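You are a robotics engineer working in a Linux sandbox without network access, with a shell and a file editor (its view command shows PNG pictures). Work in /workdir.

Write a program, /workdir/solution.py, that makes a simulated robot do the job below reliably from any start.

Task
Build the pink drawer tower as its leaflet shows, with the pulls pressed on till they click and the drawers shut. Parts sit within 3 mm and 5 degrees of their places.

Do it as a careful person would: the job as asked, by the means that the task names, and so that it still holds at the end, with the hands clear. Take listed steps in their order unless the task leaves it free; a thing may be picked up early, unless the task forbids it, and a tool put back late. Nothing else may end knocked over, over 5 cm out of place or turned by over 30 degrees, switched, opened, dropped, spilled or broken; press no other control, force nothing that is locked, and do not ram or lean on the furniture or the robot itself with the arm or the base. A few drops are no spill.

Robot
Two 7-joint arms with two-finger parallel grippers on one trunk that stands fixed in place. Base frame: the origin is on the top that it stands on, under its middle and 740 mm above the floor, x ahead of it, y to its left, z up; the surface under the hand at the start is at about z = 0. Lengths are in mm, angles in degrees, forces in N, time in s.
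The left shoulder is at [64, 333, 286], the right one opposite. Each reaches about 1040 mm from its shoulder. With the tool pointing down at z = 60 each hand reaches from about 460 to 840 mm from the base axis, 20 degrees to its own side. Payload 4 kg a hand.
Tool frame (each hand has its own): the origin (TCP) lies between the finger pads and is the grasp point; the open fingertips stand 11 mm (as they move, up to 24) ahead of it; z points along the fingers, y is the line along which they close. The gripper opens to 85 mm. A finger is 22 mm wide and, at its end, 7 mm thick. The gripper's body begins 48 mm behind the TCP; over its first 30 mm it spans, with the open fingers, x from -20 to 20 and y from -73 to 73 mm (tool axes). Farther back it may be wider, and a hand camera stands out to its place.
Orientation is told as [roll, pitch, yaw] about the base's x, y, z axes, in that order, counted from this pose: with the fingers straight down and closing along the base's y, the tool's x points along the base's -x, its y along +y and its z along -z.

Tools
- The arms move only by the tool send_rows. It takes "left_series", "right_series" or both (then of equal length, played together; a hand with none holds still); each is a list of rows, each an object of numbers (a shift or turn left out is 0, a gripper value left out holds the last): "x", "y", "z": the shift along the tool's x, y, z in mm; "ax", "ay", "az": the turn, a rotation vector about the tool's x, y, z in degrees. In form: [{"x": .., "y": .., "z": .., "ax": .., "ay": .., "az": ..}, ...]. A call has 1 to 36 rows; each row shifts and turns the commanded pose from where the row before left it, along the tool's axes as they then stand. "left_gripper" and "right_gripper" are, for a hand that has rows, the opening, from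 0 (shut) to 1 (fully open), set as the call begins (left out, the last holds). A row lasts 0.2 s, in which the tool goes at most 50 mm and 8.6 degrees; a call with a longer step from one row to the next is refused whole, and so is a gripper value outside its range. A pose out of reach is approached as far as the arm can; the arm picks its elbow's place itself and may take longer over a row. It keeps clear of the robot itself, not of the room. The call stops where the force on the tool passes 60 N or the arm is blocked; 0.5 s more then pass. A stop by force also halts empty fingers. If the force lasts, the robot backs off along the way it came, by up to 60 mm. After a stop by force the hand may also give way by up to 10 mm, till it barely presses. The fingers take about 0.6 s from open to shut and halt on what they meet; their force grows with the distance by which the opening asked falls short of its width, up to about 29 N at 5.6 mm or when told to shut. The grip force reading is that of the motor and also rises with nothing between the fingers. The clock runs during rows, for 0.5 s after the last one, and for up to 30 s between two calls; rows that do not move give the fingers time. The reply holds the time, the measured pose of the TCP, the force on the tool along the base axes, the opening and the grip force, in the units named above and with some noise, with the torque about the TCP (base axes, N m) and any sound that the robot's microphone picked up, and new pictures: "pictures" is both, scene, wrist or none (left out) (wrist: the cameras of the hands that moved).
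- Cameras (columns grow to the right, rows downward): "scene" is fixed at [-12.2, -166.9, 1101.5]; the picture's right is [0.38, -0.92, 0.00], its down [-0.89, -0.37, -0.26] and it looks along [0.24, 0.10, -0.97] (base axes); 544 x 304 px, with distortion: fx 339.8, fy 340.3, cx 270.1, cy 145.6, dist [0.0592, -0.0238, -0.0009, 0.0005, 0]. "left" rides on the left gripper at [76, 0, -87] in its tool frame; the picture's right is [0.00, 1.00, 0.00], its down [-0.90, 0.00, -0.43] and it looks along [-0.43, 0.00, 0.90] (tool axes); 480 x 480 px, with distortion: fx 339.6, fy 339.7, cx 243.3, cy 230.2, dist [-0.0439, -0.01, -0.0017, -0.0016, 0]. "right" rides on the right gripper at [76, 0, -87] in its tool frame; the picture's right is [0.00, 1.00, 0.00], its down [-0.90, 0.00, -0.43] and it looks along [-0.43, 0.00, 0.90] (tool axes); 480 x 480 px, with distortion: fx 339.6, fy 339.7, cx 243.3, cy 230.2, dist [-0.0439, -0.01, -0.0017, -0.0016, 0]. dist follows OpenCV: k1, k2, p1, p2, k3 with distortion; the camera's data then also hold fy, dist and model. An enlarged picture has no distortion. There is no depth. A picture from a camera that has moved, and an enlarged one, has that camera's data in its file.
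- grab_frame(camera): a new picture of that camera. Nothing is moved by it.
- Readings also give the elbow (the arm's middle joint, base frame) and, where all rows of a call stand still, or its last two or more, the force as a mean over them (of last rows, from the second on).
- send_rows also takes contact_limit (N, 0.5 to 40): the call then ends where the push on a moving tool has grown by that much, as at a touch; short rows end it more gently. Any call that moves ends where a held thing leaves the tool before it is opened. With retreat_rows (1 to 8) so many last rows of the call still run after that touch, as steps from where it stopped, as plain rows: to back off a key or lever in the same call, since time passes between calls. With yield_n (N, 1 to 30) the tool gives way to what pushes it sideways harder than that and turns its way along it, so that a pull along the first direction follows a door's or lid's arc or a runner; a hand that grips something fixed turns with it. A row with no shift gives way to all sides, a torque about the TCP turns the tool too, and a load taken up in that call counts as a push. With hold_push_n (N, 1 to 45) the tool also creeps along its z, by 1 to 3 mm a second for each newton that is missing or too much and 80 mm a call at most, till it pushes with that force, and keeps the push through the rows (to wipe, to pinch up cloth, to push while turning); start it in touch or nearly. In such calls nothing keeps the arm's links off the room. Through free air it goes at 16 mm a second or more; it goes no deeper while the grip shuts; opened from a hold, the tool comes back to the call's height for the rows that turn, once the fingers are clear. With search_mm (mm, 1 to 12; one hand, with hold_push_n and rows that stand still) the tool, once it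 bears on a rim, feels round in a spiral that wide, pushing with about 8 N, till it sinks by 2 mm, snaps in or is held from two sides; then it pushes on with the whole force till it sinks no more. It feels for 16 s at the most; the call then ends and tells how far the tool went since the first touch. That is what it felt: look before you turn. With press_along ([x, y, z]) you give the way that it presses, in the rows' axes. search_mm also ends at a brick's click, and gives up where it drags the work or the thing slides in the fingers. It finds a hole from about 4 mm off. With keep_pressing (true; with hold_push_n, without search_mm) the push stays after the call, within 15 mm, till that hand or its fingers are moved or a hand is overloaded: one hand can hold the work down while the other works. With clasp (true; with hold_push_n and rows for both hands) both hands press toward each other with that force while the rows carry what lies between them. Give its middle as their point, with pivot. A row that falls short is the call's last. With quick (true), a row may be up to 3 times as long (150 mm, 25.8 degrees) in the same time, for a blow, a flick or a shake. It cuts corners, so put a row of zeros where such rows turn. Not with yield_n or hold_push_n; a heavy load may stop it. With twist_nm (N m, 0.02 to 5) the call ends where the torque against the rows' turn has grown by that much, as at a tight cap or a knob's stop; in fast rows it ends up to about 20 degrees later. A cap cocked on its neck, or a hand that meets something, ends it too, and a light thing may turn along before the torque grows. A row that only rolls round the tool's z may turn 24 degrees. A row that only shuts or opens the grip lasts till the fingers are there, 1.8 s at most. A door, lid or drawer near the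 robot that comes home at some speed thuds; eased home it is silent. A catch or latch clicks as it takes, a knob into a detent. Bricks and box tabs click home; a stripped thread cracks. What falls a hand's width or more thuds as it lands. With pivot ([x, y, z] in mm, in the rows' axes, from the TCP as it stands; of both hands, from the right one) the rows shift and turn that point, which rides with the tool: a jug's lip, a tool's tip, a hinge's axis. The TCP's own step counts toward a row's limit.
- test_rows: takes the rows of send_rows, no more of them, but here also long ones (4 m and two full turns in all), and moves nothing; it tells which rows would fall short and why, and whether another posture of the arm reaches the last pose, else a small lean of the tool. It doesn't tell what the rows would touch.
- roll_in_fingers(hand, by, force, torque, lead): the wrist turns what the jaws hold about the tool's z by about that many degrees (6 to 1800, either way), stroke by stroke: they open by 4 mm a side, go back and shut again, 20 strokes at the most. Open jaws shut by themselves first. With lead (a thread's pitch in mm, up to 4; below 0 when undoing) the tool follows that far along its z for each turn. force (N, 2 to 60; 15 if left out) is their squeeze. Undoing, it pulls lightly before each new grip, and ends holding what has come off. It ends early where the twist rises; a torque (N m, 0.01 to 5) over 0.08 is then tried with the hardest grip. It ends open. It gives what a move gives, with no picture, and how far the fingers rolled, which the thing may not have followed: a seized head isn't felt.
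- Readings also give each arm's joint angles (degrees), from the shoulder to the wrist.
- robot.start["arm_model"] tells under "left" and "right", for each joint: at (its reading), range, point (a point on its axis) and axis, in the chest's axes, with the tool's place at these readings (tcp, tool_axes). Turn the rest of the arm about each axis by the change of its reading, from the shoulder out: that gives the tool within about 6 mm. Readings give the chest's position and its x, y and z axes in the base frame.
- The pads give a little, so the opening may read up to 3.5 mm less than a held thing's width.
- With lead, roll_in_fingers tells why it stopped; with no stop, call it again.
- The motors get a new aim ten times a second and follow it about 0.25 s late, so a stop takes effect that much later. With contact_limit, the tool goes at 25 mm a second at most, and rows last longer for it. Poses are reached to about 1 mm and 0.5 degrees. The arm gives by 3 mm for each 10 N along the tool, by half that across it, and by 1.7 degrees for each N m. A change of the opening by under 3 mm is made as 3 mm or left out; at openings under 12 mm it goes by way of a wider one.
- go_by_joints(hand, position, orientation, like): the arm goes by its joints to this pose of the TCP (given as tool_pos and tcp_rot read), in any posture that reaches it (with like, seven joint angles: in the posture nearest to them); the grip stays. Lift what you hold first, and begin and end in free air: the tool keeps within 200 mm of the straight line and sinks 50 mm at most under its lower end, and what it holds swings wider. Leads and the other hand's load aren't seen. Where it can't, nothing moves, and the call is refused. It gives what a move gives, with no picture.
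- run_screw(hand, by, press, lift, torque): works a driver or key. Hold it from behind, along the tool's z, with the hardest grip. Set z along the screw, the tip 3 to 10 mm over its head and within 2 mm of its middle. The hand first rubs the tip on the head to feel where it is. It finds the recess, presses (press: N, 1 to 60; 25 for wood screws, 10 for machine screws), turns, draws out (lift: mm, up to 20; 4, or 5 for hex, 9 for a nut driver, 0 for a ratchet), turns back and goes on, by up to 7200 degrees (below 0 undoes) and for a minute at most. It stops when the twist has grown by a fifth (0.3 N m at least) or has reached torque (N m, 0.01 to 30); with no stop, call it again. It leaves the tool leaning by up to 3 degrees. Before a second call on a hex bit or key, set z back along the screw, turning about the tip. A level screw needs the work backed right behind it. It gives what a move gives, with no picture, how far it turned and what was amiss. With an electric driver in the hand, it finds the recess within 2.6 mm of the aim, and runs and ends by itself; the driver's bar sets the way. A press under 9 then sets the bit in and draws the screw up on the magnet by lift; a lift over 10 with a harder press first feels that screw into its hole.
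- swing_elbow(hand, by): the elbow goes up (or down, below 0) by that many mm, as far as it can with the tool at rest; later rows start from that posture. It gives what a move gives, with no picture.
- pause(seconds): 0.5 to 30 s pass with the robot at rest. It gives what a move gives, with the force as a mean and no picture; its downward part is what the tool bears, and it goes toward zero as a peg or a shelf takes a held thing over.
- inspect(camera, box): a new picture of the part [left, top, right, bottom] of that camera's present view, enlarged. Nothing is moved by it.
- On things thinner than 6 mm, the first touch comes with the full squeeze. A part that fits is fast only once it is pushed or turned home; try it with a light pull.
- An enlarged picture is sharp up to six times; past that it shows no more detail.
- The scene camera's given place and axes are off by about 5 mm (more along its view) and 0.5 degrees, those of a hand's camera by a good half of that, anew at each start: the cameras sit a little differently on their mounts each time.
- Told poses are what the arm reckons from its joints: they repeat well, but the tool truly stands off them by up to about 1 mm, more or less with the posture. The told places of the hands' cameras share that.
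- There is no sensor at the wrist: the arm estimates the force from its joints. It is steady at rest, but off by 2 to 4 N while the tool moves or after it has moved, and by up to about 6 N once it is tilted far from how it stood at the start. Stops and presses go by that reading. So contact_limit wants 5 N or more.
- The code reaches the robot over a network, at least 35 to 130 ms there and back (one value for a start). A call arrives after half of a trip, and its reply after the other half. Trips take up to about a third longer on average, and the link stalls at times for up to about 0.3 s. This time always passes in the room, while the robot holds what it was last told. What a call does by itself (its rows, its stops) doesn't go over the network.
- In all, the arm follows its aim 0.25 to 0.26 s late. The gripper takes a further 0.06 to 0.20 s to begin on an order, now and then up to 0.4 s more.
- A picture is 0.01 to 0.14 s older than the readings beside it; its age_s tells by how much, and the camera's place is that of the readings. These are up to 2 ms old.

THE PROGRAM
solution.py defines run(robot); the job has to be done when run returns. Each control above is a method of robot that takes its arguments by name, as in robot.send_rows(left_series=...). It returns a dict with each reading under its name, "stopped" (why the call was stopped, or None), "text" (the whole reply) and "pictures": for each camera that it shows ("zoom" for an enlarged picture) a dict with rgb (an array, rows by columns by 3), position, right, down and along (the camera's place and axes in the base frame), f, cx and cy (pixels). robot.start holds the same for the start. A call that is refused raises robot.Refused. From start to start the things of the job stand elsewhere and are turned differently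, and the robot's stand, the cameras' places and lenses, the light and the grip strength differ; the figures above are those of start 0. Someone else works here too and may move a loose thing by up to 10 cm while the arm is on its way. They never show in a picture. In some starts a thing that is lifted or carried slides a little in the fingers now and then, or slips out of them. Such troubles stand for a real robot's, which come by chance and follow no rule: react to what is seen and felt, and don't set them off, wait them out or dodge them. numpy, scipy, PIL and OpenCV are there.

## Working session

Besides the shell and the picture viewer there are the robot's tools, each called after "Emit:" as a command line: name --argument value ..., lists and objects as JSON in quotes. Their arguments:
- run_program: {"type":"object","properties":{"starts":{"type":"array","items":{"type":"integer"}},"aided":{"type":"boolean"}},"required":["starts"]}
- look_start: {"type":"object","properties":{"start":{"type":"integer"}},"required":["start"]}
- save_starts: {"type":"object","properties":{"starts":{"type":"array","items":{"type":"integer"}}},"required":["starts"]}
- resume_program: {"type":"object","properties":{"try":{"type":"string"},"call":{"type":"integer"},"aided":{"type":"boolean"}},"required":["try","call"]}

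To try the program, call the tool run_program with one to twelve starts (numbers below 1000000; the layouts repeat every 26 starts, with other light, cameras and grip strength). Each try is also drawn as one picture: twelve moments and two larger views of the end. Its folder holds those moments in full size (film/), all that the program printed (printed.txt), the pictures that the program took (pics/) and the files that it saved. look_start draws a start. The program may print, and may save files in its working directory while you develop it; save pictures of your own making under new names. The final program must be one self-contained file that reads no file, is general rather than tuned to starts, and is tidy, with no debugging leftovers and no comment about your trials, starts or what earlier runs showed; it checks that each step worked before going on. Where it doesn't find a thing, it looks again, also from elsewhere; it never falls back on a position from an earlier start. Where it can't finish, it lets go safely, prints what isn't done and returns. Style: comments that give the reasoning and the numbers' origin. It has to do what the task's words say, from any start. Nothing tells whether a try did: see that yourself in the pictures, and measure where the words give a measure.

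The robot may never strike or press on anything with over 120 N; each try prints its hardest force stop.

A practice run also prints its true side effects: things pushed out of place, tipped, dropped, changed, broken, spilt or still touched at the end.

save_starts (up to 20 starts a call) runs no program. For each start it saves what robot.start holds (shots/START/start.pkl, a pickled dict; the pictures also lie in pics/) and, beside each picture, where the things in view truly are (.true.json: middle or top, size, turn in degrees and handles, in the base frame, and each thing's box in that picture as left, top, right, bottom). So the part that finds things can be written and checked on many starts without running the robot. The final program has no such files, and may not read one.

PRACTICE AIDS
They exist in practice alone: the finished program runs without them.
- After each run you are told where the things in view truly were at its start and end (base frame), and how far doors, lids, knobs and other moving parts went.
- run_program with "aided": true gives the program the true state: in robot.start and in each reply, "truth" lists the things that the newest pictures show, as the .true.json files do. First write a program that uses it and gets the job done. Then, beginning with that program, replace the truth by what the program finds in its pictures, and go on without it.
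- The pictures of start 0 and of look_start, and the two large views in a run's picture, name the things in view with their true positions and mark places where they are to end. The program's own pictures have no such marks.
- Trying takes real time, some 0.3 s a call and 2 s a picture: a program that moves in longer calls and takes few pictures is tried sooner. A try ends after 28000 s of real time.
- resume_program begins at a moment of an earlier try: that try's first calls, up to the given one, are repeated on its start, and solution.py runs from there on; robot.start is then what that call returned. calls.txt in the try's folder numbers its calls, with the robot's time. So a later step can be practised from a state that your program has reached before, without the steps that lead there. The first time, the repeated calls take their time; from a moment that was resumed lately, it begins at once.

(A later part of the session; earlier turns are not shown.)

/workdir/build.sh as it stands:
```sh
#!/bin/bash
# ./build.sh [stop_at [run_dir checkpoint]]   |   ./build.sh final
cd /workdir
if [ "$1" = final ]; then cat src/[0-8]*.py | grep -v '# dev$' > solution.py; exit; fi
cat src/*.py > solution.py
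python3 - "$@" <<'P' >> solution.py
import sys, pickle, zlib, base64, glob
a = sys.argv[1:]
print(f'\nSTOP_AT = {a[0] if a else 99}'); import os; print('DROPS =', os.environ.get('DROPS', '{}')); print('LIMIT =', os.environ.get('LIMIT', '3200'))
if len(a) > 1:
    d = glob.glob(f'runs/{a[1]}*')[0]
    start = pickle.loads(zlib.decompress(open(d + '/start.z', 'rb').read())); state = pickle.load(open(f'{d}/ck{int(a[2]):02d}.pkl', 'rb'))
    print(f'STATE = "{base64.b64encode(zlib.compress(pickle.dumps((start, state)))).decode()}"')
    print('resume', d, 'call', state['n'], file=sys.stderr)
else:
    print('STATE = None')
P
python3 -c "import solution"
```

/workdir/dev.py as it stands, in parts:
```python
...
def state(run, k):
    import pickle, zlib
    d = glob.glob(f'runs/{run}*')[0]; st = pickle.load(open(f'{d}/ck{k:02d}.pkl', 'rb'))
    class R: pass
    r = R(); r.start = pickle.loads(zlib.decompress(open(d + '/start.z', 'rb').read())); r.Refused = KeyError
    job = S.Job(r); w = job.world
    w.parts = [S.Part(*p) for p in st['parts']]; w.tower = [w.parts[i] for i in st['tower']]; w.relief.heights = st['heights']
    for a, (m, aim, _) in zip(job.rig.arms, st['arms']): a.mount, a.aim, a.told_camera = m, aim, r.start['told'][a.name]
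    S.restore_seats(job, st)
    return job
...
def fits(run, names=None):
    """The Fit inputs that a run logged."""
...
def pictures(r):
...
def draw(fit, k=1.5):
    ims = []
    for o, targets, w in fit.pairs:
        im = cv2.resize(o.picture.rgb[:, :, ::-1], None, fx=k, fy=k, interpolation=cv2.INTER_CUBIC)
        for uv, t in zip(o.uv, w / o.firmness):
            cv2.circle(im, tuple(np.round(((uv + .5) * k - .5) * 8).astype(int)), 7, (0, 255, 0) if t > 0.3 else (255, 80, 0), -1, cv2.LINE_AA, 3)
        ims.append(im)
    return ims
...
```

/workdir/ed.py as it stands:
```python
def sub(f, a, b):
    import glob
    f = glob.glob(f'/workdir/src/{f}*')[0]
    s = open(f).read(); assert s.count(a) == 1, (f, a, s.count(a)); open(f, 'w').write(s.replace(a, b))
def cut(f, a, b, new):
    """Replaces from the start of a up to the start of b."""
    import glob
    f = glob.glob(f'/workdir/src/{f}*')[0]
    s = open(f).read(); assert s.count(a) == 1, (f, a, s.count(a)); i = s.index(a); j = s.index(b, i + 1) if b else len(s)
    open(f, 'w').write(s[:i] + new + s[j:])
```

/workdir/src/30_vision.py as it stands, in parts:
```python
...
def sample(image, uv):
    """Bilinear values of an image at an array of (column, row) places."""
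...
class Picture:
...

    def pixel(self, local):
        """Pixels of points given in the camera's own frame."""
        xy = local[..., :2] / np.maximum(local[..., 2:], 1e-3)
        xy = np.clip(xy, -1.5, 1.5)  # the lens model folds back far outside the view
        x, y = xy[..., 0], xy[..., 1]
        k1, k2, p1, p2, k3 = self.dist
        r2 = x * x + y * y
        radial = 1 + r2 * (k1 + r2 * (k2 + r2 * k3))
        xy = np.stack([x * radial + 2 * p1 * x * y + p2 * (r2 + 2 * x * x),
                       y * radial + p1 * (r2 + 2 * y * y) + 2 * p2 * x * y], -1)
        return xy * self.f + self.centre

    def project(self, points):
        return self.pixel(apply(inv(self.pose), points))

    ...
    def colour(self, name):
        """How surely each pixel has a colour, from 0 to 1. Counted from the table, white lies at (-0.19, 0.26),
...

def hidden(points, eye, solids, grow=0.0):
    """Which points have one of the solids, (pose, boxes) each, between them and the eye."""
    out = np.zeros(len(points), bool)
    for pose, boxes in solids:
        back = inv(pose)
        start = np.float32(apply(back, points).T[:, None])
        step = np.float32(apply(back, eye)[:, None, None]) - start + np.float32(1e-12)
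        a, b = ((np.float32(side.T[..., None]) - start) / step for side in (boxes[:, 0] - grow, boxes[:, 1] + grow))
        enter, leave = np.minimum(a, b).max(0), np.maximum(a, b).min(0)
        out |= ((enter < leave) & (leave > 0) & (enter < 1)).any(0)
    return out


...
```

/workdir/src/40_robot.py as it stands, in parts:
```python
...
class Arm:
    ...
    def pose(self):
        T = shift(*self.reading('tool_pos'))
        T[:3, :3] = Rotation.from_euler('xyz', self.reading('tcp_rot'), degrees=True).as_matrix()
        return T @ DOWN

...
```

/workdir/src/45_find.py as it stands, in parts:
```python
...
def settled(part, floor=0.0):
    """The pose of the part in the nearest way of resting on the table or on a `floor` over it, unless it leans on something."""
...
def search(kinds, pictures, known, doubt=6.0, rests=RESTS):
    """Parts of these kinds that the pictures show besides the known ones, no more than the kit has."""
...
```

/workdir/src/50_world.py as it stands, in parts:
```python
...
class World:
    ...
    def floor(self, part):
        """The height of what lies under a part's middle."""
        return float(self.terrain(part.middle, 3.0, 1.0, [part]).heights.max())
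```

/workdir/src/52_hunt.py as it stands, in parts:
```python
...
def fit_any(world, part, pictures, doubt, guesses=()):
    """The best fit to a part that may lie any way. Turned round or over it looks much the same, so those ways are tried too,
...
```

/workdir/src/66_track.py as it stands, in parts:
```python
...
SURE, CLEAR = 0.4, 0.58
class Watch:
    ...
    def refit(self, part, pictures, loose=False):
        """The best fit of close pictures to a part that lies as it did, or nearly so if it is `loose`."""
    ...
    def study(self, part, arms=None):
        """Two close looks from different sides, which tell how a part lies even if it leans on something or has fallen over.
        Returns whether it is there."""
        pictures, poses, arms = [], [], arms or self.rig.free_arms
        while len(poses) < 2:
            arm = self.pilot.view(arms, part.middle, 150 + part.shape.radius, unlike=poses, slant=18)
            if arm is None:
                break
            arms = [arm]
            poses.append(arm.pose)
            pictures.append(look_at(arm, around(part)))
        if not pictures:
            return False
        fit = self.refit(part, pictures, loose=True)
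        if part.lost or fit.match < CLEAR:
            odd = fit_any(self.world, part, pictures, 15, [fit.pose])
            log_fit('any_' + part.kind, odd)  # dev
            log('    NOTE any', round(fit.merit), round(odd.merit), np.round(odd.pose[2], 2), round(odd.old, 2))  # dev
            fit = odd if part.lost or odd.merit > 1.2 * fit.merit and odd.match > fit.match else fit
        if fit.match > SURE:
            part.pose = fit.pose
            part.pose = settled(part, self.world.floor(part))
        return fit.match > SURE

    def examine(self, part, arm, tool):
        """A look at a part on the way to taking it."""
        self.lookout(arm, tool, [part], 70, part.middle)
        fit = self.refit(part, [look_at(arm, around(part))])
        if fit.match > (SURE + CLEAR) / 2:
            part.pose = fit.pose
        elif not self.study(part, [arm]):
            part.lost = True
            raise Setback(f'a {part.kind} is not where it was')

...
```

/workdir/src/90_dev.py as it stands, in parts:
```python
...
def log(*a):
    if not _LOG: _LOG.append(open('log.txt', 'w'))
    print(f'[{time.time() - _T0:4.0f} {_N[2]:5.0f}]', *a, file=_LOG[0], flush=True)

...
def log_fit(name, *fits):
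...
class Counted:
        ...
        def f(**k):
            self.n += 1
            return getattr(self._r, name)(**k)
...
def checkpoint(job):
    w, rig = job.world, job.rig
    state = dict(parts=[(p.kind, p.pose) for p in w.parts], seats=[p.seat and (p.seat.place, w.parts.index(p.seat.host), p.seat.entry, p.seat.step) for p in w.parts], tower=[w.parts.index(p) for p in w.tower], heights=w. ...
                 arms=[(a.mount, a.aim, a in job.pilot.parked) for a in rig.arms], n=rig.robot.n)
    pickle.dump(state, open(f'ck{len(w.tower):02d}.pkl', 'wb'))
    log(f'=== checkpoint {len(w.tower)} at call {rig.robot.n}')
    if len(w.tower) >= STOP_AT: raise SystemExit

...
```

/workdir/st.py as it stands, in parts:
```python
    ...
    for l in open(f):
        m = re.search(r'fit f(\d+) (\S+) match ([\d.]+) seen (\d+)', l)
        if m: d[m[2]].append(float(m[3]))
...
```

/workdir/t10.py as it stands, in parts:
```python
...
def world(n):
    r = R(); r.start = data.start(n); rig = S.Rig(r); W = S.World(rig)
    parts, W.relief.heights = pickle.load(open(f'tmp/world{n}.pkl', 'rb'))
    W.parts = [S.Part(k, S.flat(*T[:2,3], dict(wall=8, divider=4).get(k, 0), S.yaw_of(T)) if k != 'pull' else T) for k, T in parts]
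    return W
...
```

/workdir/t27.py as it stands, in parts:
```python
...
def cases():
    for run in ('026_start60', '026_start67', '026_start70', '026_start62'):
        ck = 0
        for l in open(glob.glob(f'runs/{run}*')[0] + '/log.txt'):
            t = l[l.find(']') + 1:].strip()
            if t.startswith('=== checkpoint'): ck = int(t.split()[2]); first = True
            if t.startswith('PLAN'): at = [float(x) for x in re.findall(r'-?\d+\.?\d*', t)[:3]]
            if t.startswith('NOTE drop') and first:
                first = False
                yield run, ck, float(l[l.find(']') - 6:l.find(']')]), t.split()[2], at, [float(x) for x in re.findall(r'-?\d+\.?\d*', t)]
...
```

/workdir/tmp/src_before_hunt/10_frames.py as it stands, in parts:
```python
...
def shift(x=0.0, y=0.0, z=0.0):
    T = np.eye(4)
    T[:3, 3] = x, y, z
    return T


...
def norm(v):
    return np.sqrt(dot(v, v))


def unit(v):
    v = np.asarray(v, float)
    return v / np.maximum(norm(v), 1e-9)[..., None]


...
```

```bash
cd /workdir && python3 - <<'P'
from ed import *
sub('30', '''def hidden(points, eye''', '''def reconcile(pictures, colour, spot, reach):
    """The tool stands up to a millimetre off its reading, differently in each posture. Across the plane of two lines of sight
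    that shows, for a patch of colour at the `spot` has to begin and end alike in both pictures; their cameras are moved till it does."""
    eyes = [picture.pose[:3, 3] - spot for picture in pictures]
    across, ticks, lags = unit(np.cross(*eyes)), np.arange(-reach, reach, 0.2), np.arange(-15, 16)
    grid = spot + ticks[:, None, None] * across + ticks[::4, None] * unit(eyes[0] - eyes[1])
    first, second = (ndimage.gaussian_filter1d(np.minimum(sample(p.colour(colour), p.project(grid)).sum(1), 4), 2, order=1) for p in pictures)
    lag = max(lags, key=lambda k: (0.3 + first @ np.roll(second, k)) * np.exp(-0.5 * (k / 15) ** 2))
    for picture, share in zip(pictures, (-0.1, 0.1)):
        picture.told = shift(*share * lag * across) @ picture.told


def hidden(points, eye''')
cut('66', "        if not pictures:\n            return False\n        fit = self.refit", "    def examine(", '''        return bool(pictures) and self.make_out(part, pictures)

    def make_out(self, part, pictures):
        if part.kind == 'pull' and len(pictures) == 2:  # only so small a part is enlarged so much that the views disagree
            reconcile(pictures, part.shape.colour, part.middle, part.shape.radius + 12)
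        fit = self.refit(part, pictures, loose=True)
        if part.lost or fit.match < CLEAR:
            odd = fit_any(self.world, part, pictures, 15, [fit.pose])
            log_fit('any_' + part.kind, odd)  # dev
            log('    NOTE any', round(fit.merit), round(odd.merit), np.round(odd.pose[2], 2), round(odd.old, 2))  # dev
            fit = odd if part.lost or odd.merit > 1.2 * fit.merit and odd.match > fit.match else fit
        self.last = fit  # dev
        if fit.match > SURE:
            part.pose = fit.pose
            part.pose = settled(part, self.world.floor(part))
        return fit.match > SURE

''')
P
./build.sh; cat > t30.py <<'P'
from dev import *
import sys, re, time
S.log = S.log_fit = lambda *a: None
def ck_of(run):
    out, ck = {}, 1
    for l in open(glob.glob(f'runs/{run}*')[0] + '/log.txt'):
        if '=== checkpoint' in l: ck = int(l.split('checkpoint')[1].split()[0])
        m = re.search(r'fit f(\d+)', l)
        if m: out[int(m[1])] = ck
    return out
ims = []
for spec in sys.argv[2:]:
    run, _, ns = spec.partition(':'); cks = ck_of(run)
    for r in fits(run, ('see_',)):
        if len(r.pics) != 2 or (ns and str(r.n) not in ns.split(',')) or (not ns and r.name != 'see_pull'): continue
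        job = state(run, cks[r.n]); w = job.world; kind = r.kinds[0][0]
        part = min((p for p in w.loose if p.kind == kind), key=lambda p: S.norm(p.middle - r.prior[:3, 3])); part.pose = r.prior; part.lost = True
        ps = pictures(r); t = time.time()
        ok = job.watch.make_out(part, ps); f = job.watch.last
        print(run[-3:], r.n, r.name, ok, round(f.match, 2), f.pose[2], round(time.time() - t), flush=True)
        for im in draw(f, 0.8):
            im = np.ascontiguousarray(cv2.resize(im, (384, 384))[62:322, 62:322]); cv2.putText(im, f'{run[-3:]} {r.n} {f.match:.2f}', (5, 20), 0, .6, (255, 255, 255), 1); ims.append(im)
while len(ims) % 8: ims.append(0 * ims[0])
cv2.imwrite(f'tmp/{sys.argv[1]}.png', np.vstack([np.hstack(ims[i:i + 8]) for i in range(0, len(ims), 8)]))
P
(timeout 560 python3 t30.py m 027_start103 > tmp/a.txt &  timeout 560 python3 t30.py n 027_start106 027_start95 027_start100 > tmp/b.txt; wait); cat tmp/a.txt tmp/b.txt
```

```text
103 3 see_pull True 0.48 [ 0.02  0.52  0.85 10.03] 11
103 5 see_pull True 0.45 [-0.01  0.51  0.86  9.95] 11
103 7 see_pull True 0.54 [-0.01  0.51  0.86  9.04] 11
103 38 see_pull True 0.46 [ 0.04  0.08 -1.    9.77] 8
103 41 see_pull True 0.58 [-0.03  0.03 -1.    9.59] 7
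103 56 see_pull False 0.33 [ 0.14  0.99  0.06 19.16] 8
103 58 see_pull False 0.36 [ 0.08  0.99 -0.15 19.6 ] 9
103 60 see_pull False 0.29 [-0.33  0.94  0.04 18.06] 9
103 62 see_pull False 0.3 [ 0.23  0.97 -0.03 18.67] 10
103 64 see_pull False 0.0 [  0.04  -0.3    0.95 151.78] 8
103 66 see_pull False 0.29 [ 0.07  1.   -0.03 18.15] 9
103 68 see_pull False 0.31 [-0.07  1.    0.02 17.31] 11
103 70 see_pull False 0.33 [ 0.03  1.   -0.04 18.87] 10
103 72 see_pull True 0.47 [-0.03  1.   -0.09 19.43] 8
103 82 see_pull True 0.52 [ 0.01  1.    0.01 14.99] 9
106 2 see_pull True 0.65 [0.   0.48 0.88 7.6 ] 8
106 4 see_pull True 0.65 [0.   0.46 0.89 6.65] 11
106 6 see_pull True 0.52 [-0.4   0.19  0.9   6.42] 9
106 39 see_pull True 0.62 [-0.44  0.24  0.87  7.88] 10
106 43 see_pull True 0.56 [ 0.01  1.    0.02 15.04] 8
106 46 see_pull True 0.51 [ 0.04  1.   -0.02 15.33] 8
106 49 see_pull True 0.54 [-0.01  0.52  0.86  7.97] 10
106 52 see_pull True 0.52 [-0.   -1.   -0.    6.13] 9
t95 2 see_pull True 0.52 [-0.01  0.49  0.87  7.  ] 8
t95 4 see_pull True 0.55 [-0.01  0.52  0.85  8.41] 10
t95 6 see_pull True 0.58 [0.01 0.46 0.89 7.11] 10
t95 42 see_pull True 0.44 [-0.03 -0.01 -1.    9.6 ] 10
t95 44 see_pull False 0.34 [ 0.61  0.38  0.7  49.89] 9
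t95 46 see_pull True 0.49 [-0.    0.02 -1.   10.39] 11
t95 49 see_pull True 0.5 [-0.02  0.48  0.88  7.81] 10
t95 52 see_pull True 0.52 [0.01 0.52 0.85 8.17] 11
t95 55 see_pull True 0.52 [-0.01  0.51  0.86  7.6 ] 9
100 2 see_pull True 0.64 [0.01 0.49 0.87 8.2 ] 8
100 3 see_pull True 0.58 [0.23 0.42 0.88 9.51] 7
100 5 see_pull True 0.59 [0.01 0.49 0.87 8.51] 8
100 35 see_pull True 0.45 [-0.   -1.    0.01  6.36] 8
```

View /workdir/tmp/m.png

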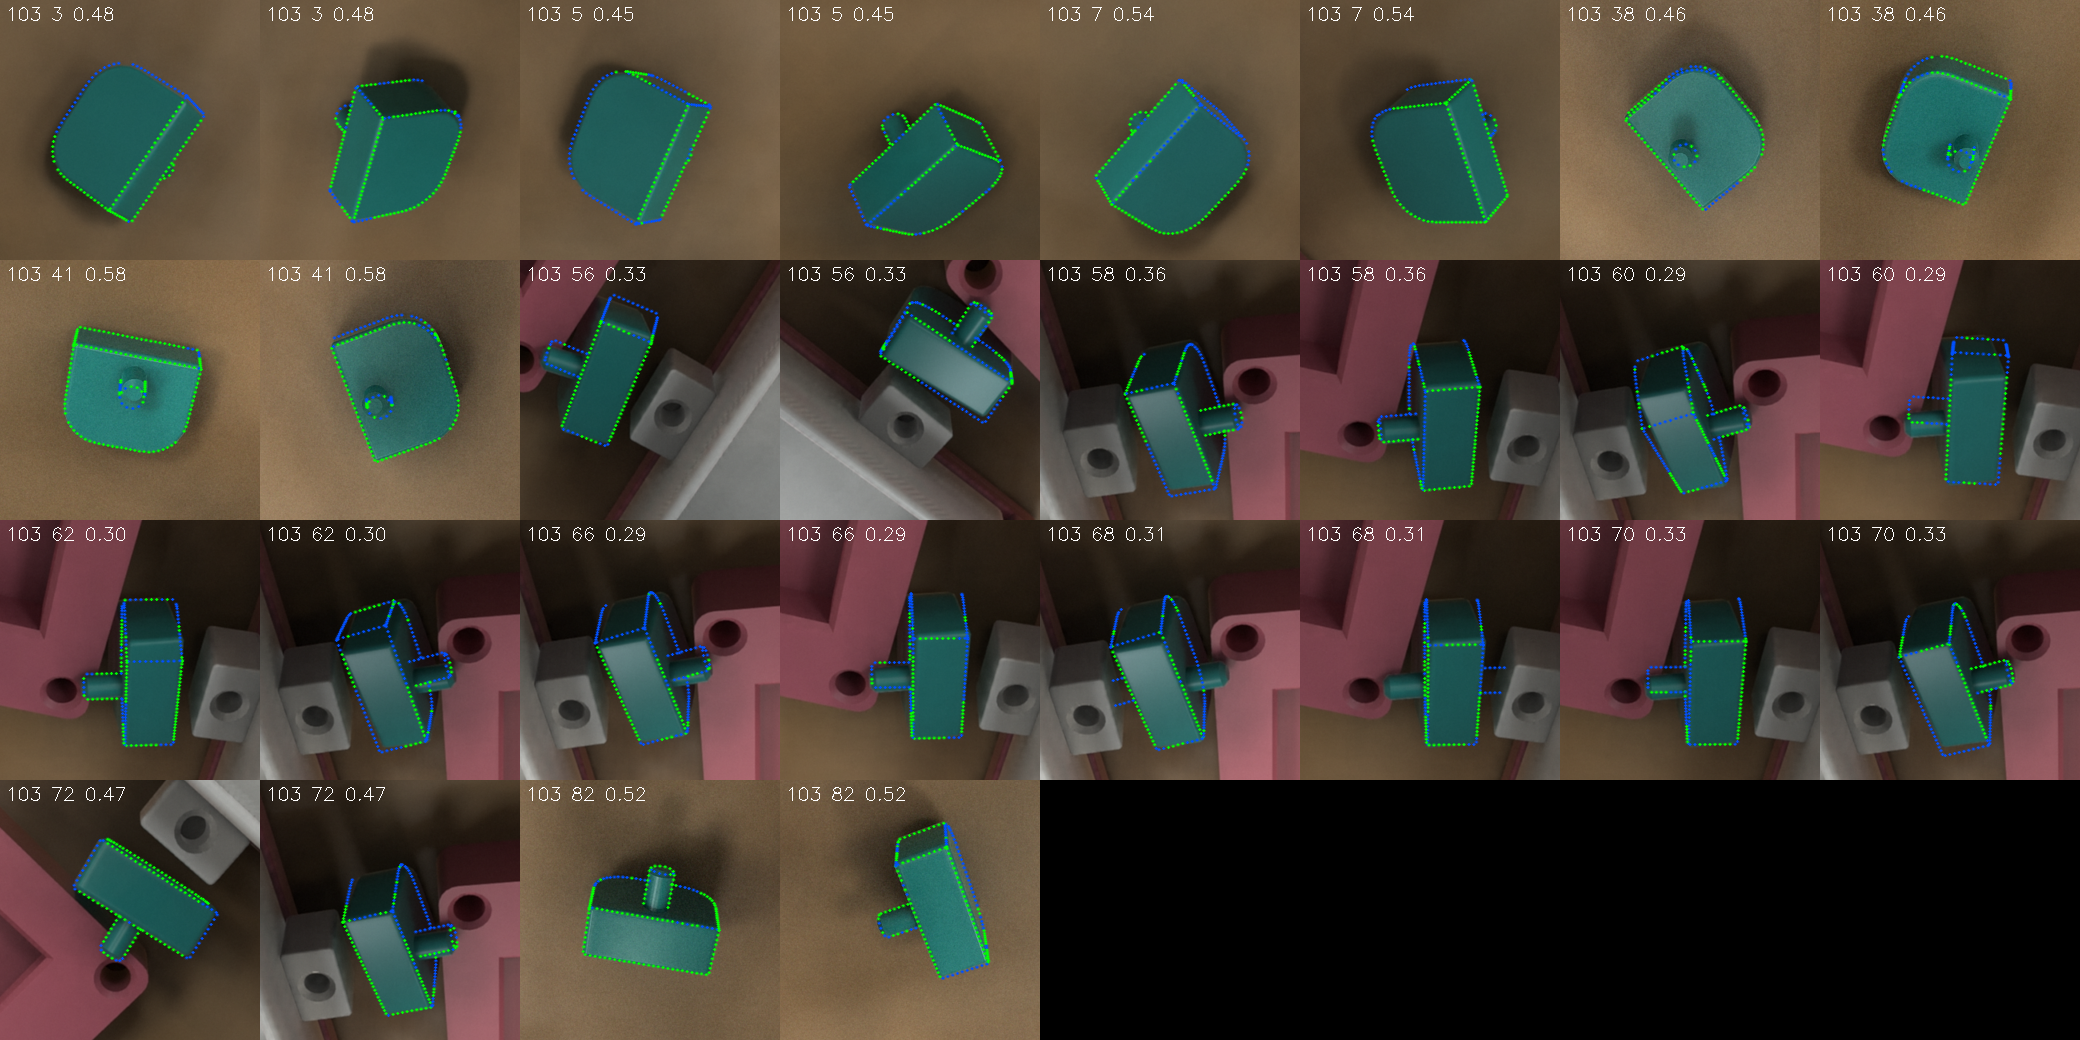

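View /workdir/tmp/n.png

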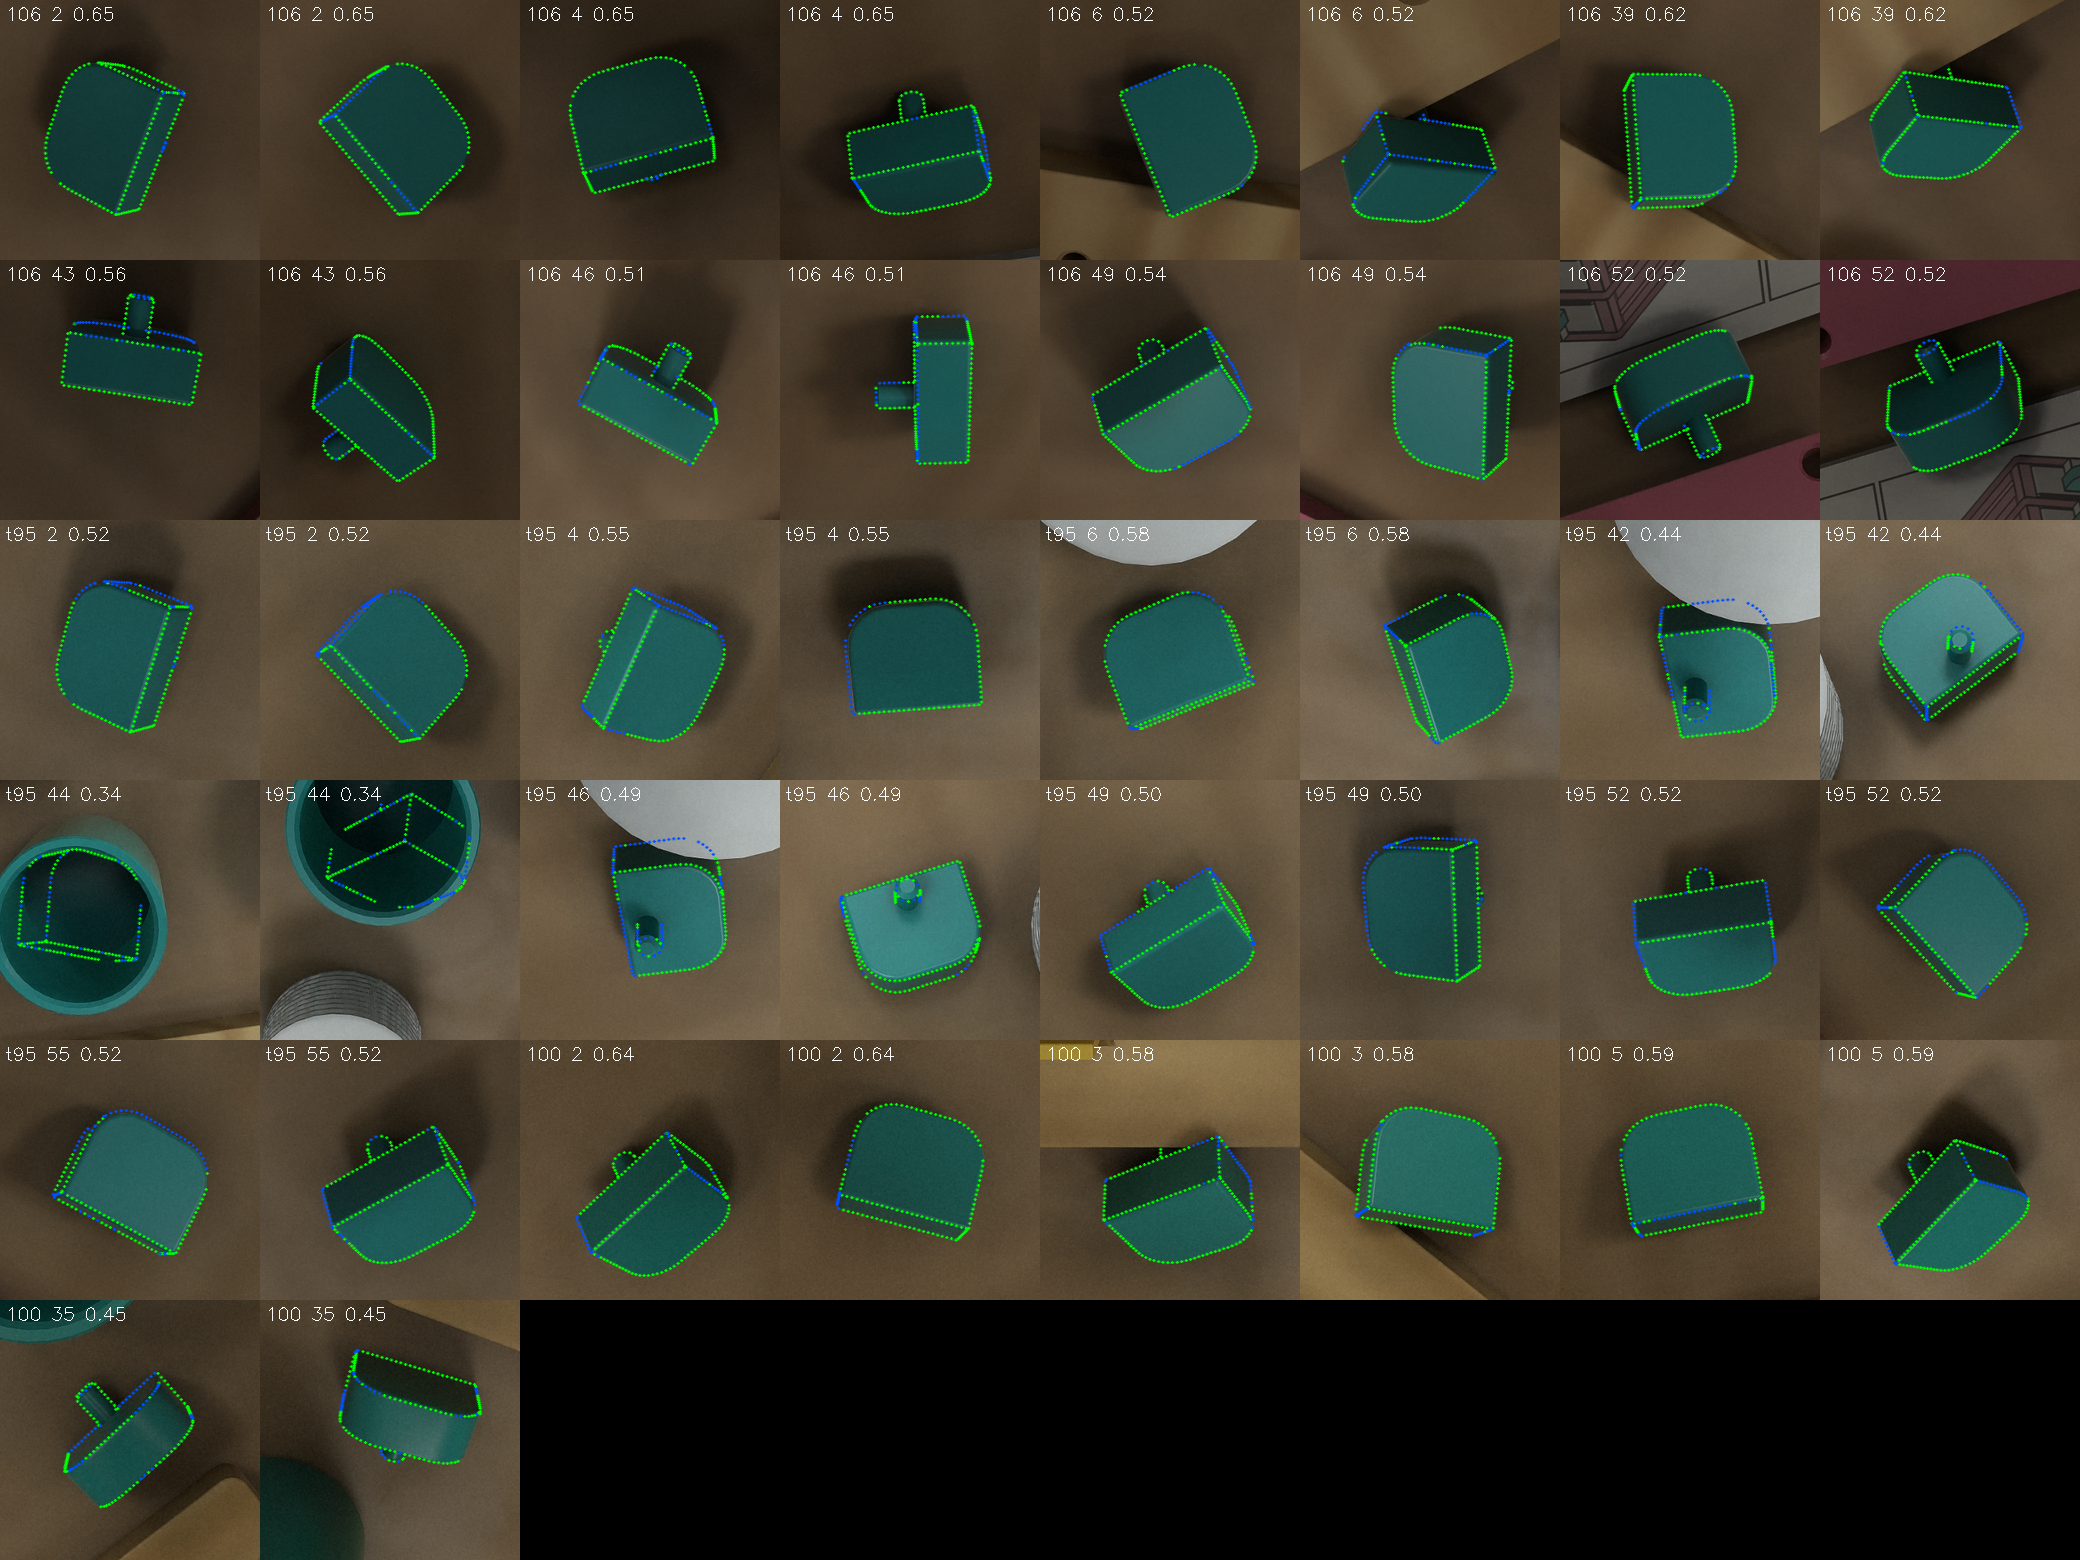

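```bash
cd /workdir && python3 - <<'P'
from ed import *
sub('30', '''    def pixel(self, local):''', '''    def halved(self):
        """The picture at half the size and with half the grain."""
        small = copy.copy(self)
        small.rgb, small._cache = cv2.resize(self.rgb, None, fx=0.5, fy=0.5, interpolation=cv2.INTER_AREA), {}
        small.f, small.centre, small.size = self.f / 2, (self.centre - 0.5) / 2, np.array(small.rgb.shape[1::-1])
        return small

    def pixel(self, local):''')
sub('66', '''            reconcile(pictures, part.shape.colour, part.middle, part.shape.radius + 12)
''', '''            pictures = [picture.halved() for picture in pictures]
            reconcile(pictures, part.shape.colour, part.middle, part.shape.radius + 12)
''')
P
./build.sh; (timeout 560 python3 t30.py m 027_start103 > tmp/a.txt &  timeout 560 python3 t30.py n 027_start106 027_start95 027_start100 > tmp/b.txt; wait); cat tmp/a.txt tmp/b.txt
```

```text
103 3 see_pull True 0.66 [ 0.02  0.53  0.85 10.17] 7
103 5 see_pull True 0.61 [-0.01  0.5   0.87  9.52] 7
103 7 see_pull True 0.71 [-0.01  0.52  0.85  9.21] 7
103 38 see_pull True 0.63 [ 0.02  0.08 -1.    9.53] 6
103 41 see_pull True 0.64 [ 0.04  0.09 -1.   10.27] 6
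103 56 see_pull True 0.5 [-0.16 -0.99  0.05 14.86] 7
103 58 see_pull True 0.51 [ 0.    0.98 -0.19 19.33] 8
103 60 see_pull True 0.42 [ 0.28  0.96  0.   18.49] 7
103 62 see_pull True 0.44 [ 0.04  1.   -0.08 19.05] 7
103 64 see_pull True 0.5 [-0.02  1.   -0.02 18.46] 7
103 66 see_pull True 0.45 [ 0.03  1.   -0.05 18.97] 7
103 68 see_pull True 0.43 [-0.3   0.95  0.04 17.98] 8
103 70 see_pull True 0.43 [-0.29  0.96  0.03 18.16] 8
103 72 see_pull True 0.56 [-0.04  0.99 -0.11 19.48] 6
103 82 see_pull True 0.58 [ 0.03  1.    0.01 14.78] 7
106 2 see_pull True 0.72 [-0.01  0.47  0.88  7.55] 8
106 4 see_pull True 0.8 [-0.    0.47  0.88  6.64] 8
106 6 see_pull True 0.73 [-0.42  0.23  0.88  7.29] 7
106 39 see_pull True 0.74 [-0.42  0.25  0.87  7.92] 9
106 43 see_pull True 0.63 [-0.    1.    0.02 15.02] 8
106 46 see_pull True 0.59 [ 0.    1.   -0.03 15.53] 7
106 49 see_pull True 0.71 [-0.01  0.5   0.86  7.87] 7
106 52 see_pull True 0.65 [-0.   -1.   -0.02  5.66] 7
t95 2 see_pull True 0.64 [0.02 0.56 0.83 7.45] 8
t95 4 see_pull True 0.66 [0.   0.53 0.85 8.4 ] 7
t95 6 see_pull True 0.69 [0.02 0.45 0.89 7.13] 8
t95 42 see_pull True 0.57 [-0.01 -0.03 -1.    9.36] 7
t95 44 see_pull False 0.0 [  0.99  -0.15  -0.02 211.14] 7
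t95 46 see_pull True 0.62 [-0.02  0.02 -1.   10.6 ] 11
t95 49 see_pull True 0.62 [-0.02  0.48  0.87  7.92] 7
t95 52 see_pull True 0.66 [0.02 0.49 0.87 7.89] 8
t95 55 see_pull True 0.63 [-0.    0.49  0.87  7.89] 7
100 2 see_pull True 0.74 [0.01 0.48 0.88 8.13] 6
100 3 see_pull True 0.68 [0.25 0.42 0.87 9.61] 6
100 5 see_pull True 0.73 [0.   0.48 0.88 8.33] 6
100 35 see_pull True 0.5 [ 0.06 -1.   -0.    6.04] 6
```

```bash
cd /workdir && wc -l src/*.py && cat build.sh && ls runs 2>/dev/null | tail -5; ls
```

```text
    13 src/00_head.py
    98 src/10_frames.py
   235 src/20_shapes.py
   378 src/30_vision.py
   328 src/40_robot.py
   195 src/45_find.py
   161 src/50_world.py
   110 src/52_hunt.py
   201 src/55_grips.py
   162 src/60_travel.py
   125 src/65_survey.py
   289 src/66_track.py
   140 src/70_hands.py
   180 src/80_job.py
   113 src/90_dev.py
  2728 total
#!/bin/bash
# ./build.sh [stop_at [run_dir checkpoint]]   |   ./build.sh final
cd /workdir
if [ "$1" = final ]; then cat src/[0-8]*.py | grep -v '# dev$' > solution.py; exit; fi
cat src/*.py > solution.py
python3 - "$@" <<'P' >> solution.py
import sys, pickle, zlib, base64, glob
a = sys.argv[1:]
print(f'\nSTOP_AT = {a[0] if a else 99}'); import os; print('DROPS =', os.environ.get('DROPS', '{}')); print('LIMIT =', os.environ.get('LIMIT', '3200'))
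if len(a) > 1:
    d = glob.glob(f'runs/{a[1]}*')[0]
    start = pickle.loads(zlib.decompress(open(d + '/start.z', 'rb').read())); state = pickle.load(open(f'{d}/ck{int(a[2]):02d}.pkl', 'rb'))
    print(f'STATE = "{base64.b64encode(zlib.compress(pickle.dumps((start, state)))).decode()}"')
    print('resume', d, 'call', state['n'], file=sys.stderr)
else:
    print('STATE = None')
P
python3 -c "import solution"
026_start70
027_start100
027_start103
027_start106
027_start95
build.sh
data.py
dev.py
e1.py
e2.py
e3.py
e4.py
e5.py
e6.py
e7.py
e8.py
ed.py
explib.py
f001_tower0.jpg
lg
log.txt
mont.py
pics
pk.py
runs
shots
sm
solution.py
src
st.py
start0
t1.py
t10.py
t11.py
t12.py
t13.py
t14.py
t15.py
t16.py
t17.py
t18.py
t19.py
t2.py
t20.py
t21.py
t22.py
t23.py
t24.py
t25.py
t26.py
t27.py
t28.py
t29.py
t3.py
t30.py
t4.py
t5.py
t6.py
t7.py
t8.py
t9.py
tmp
```

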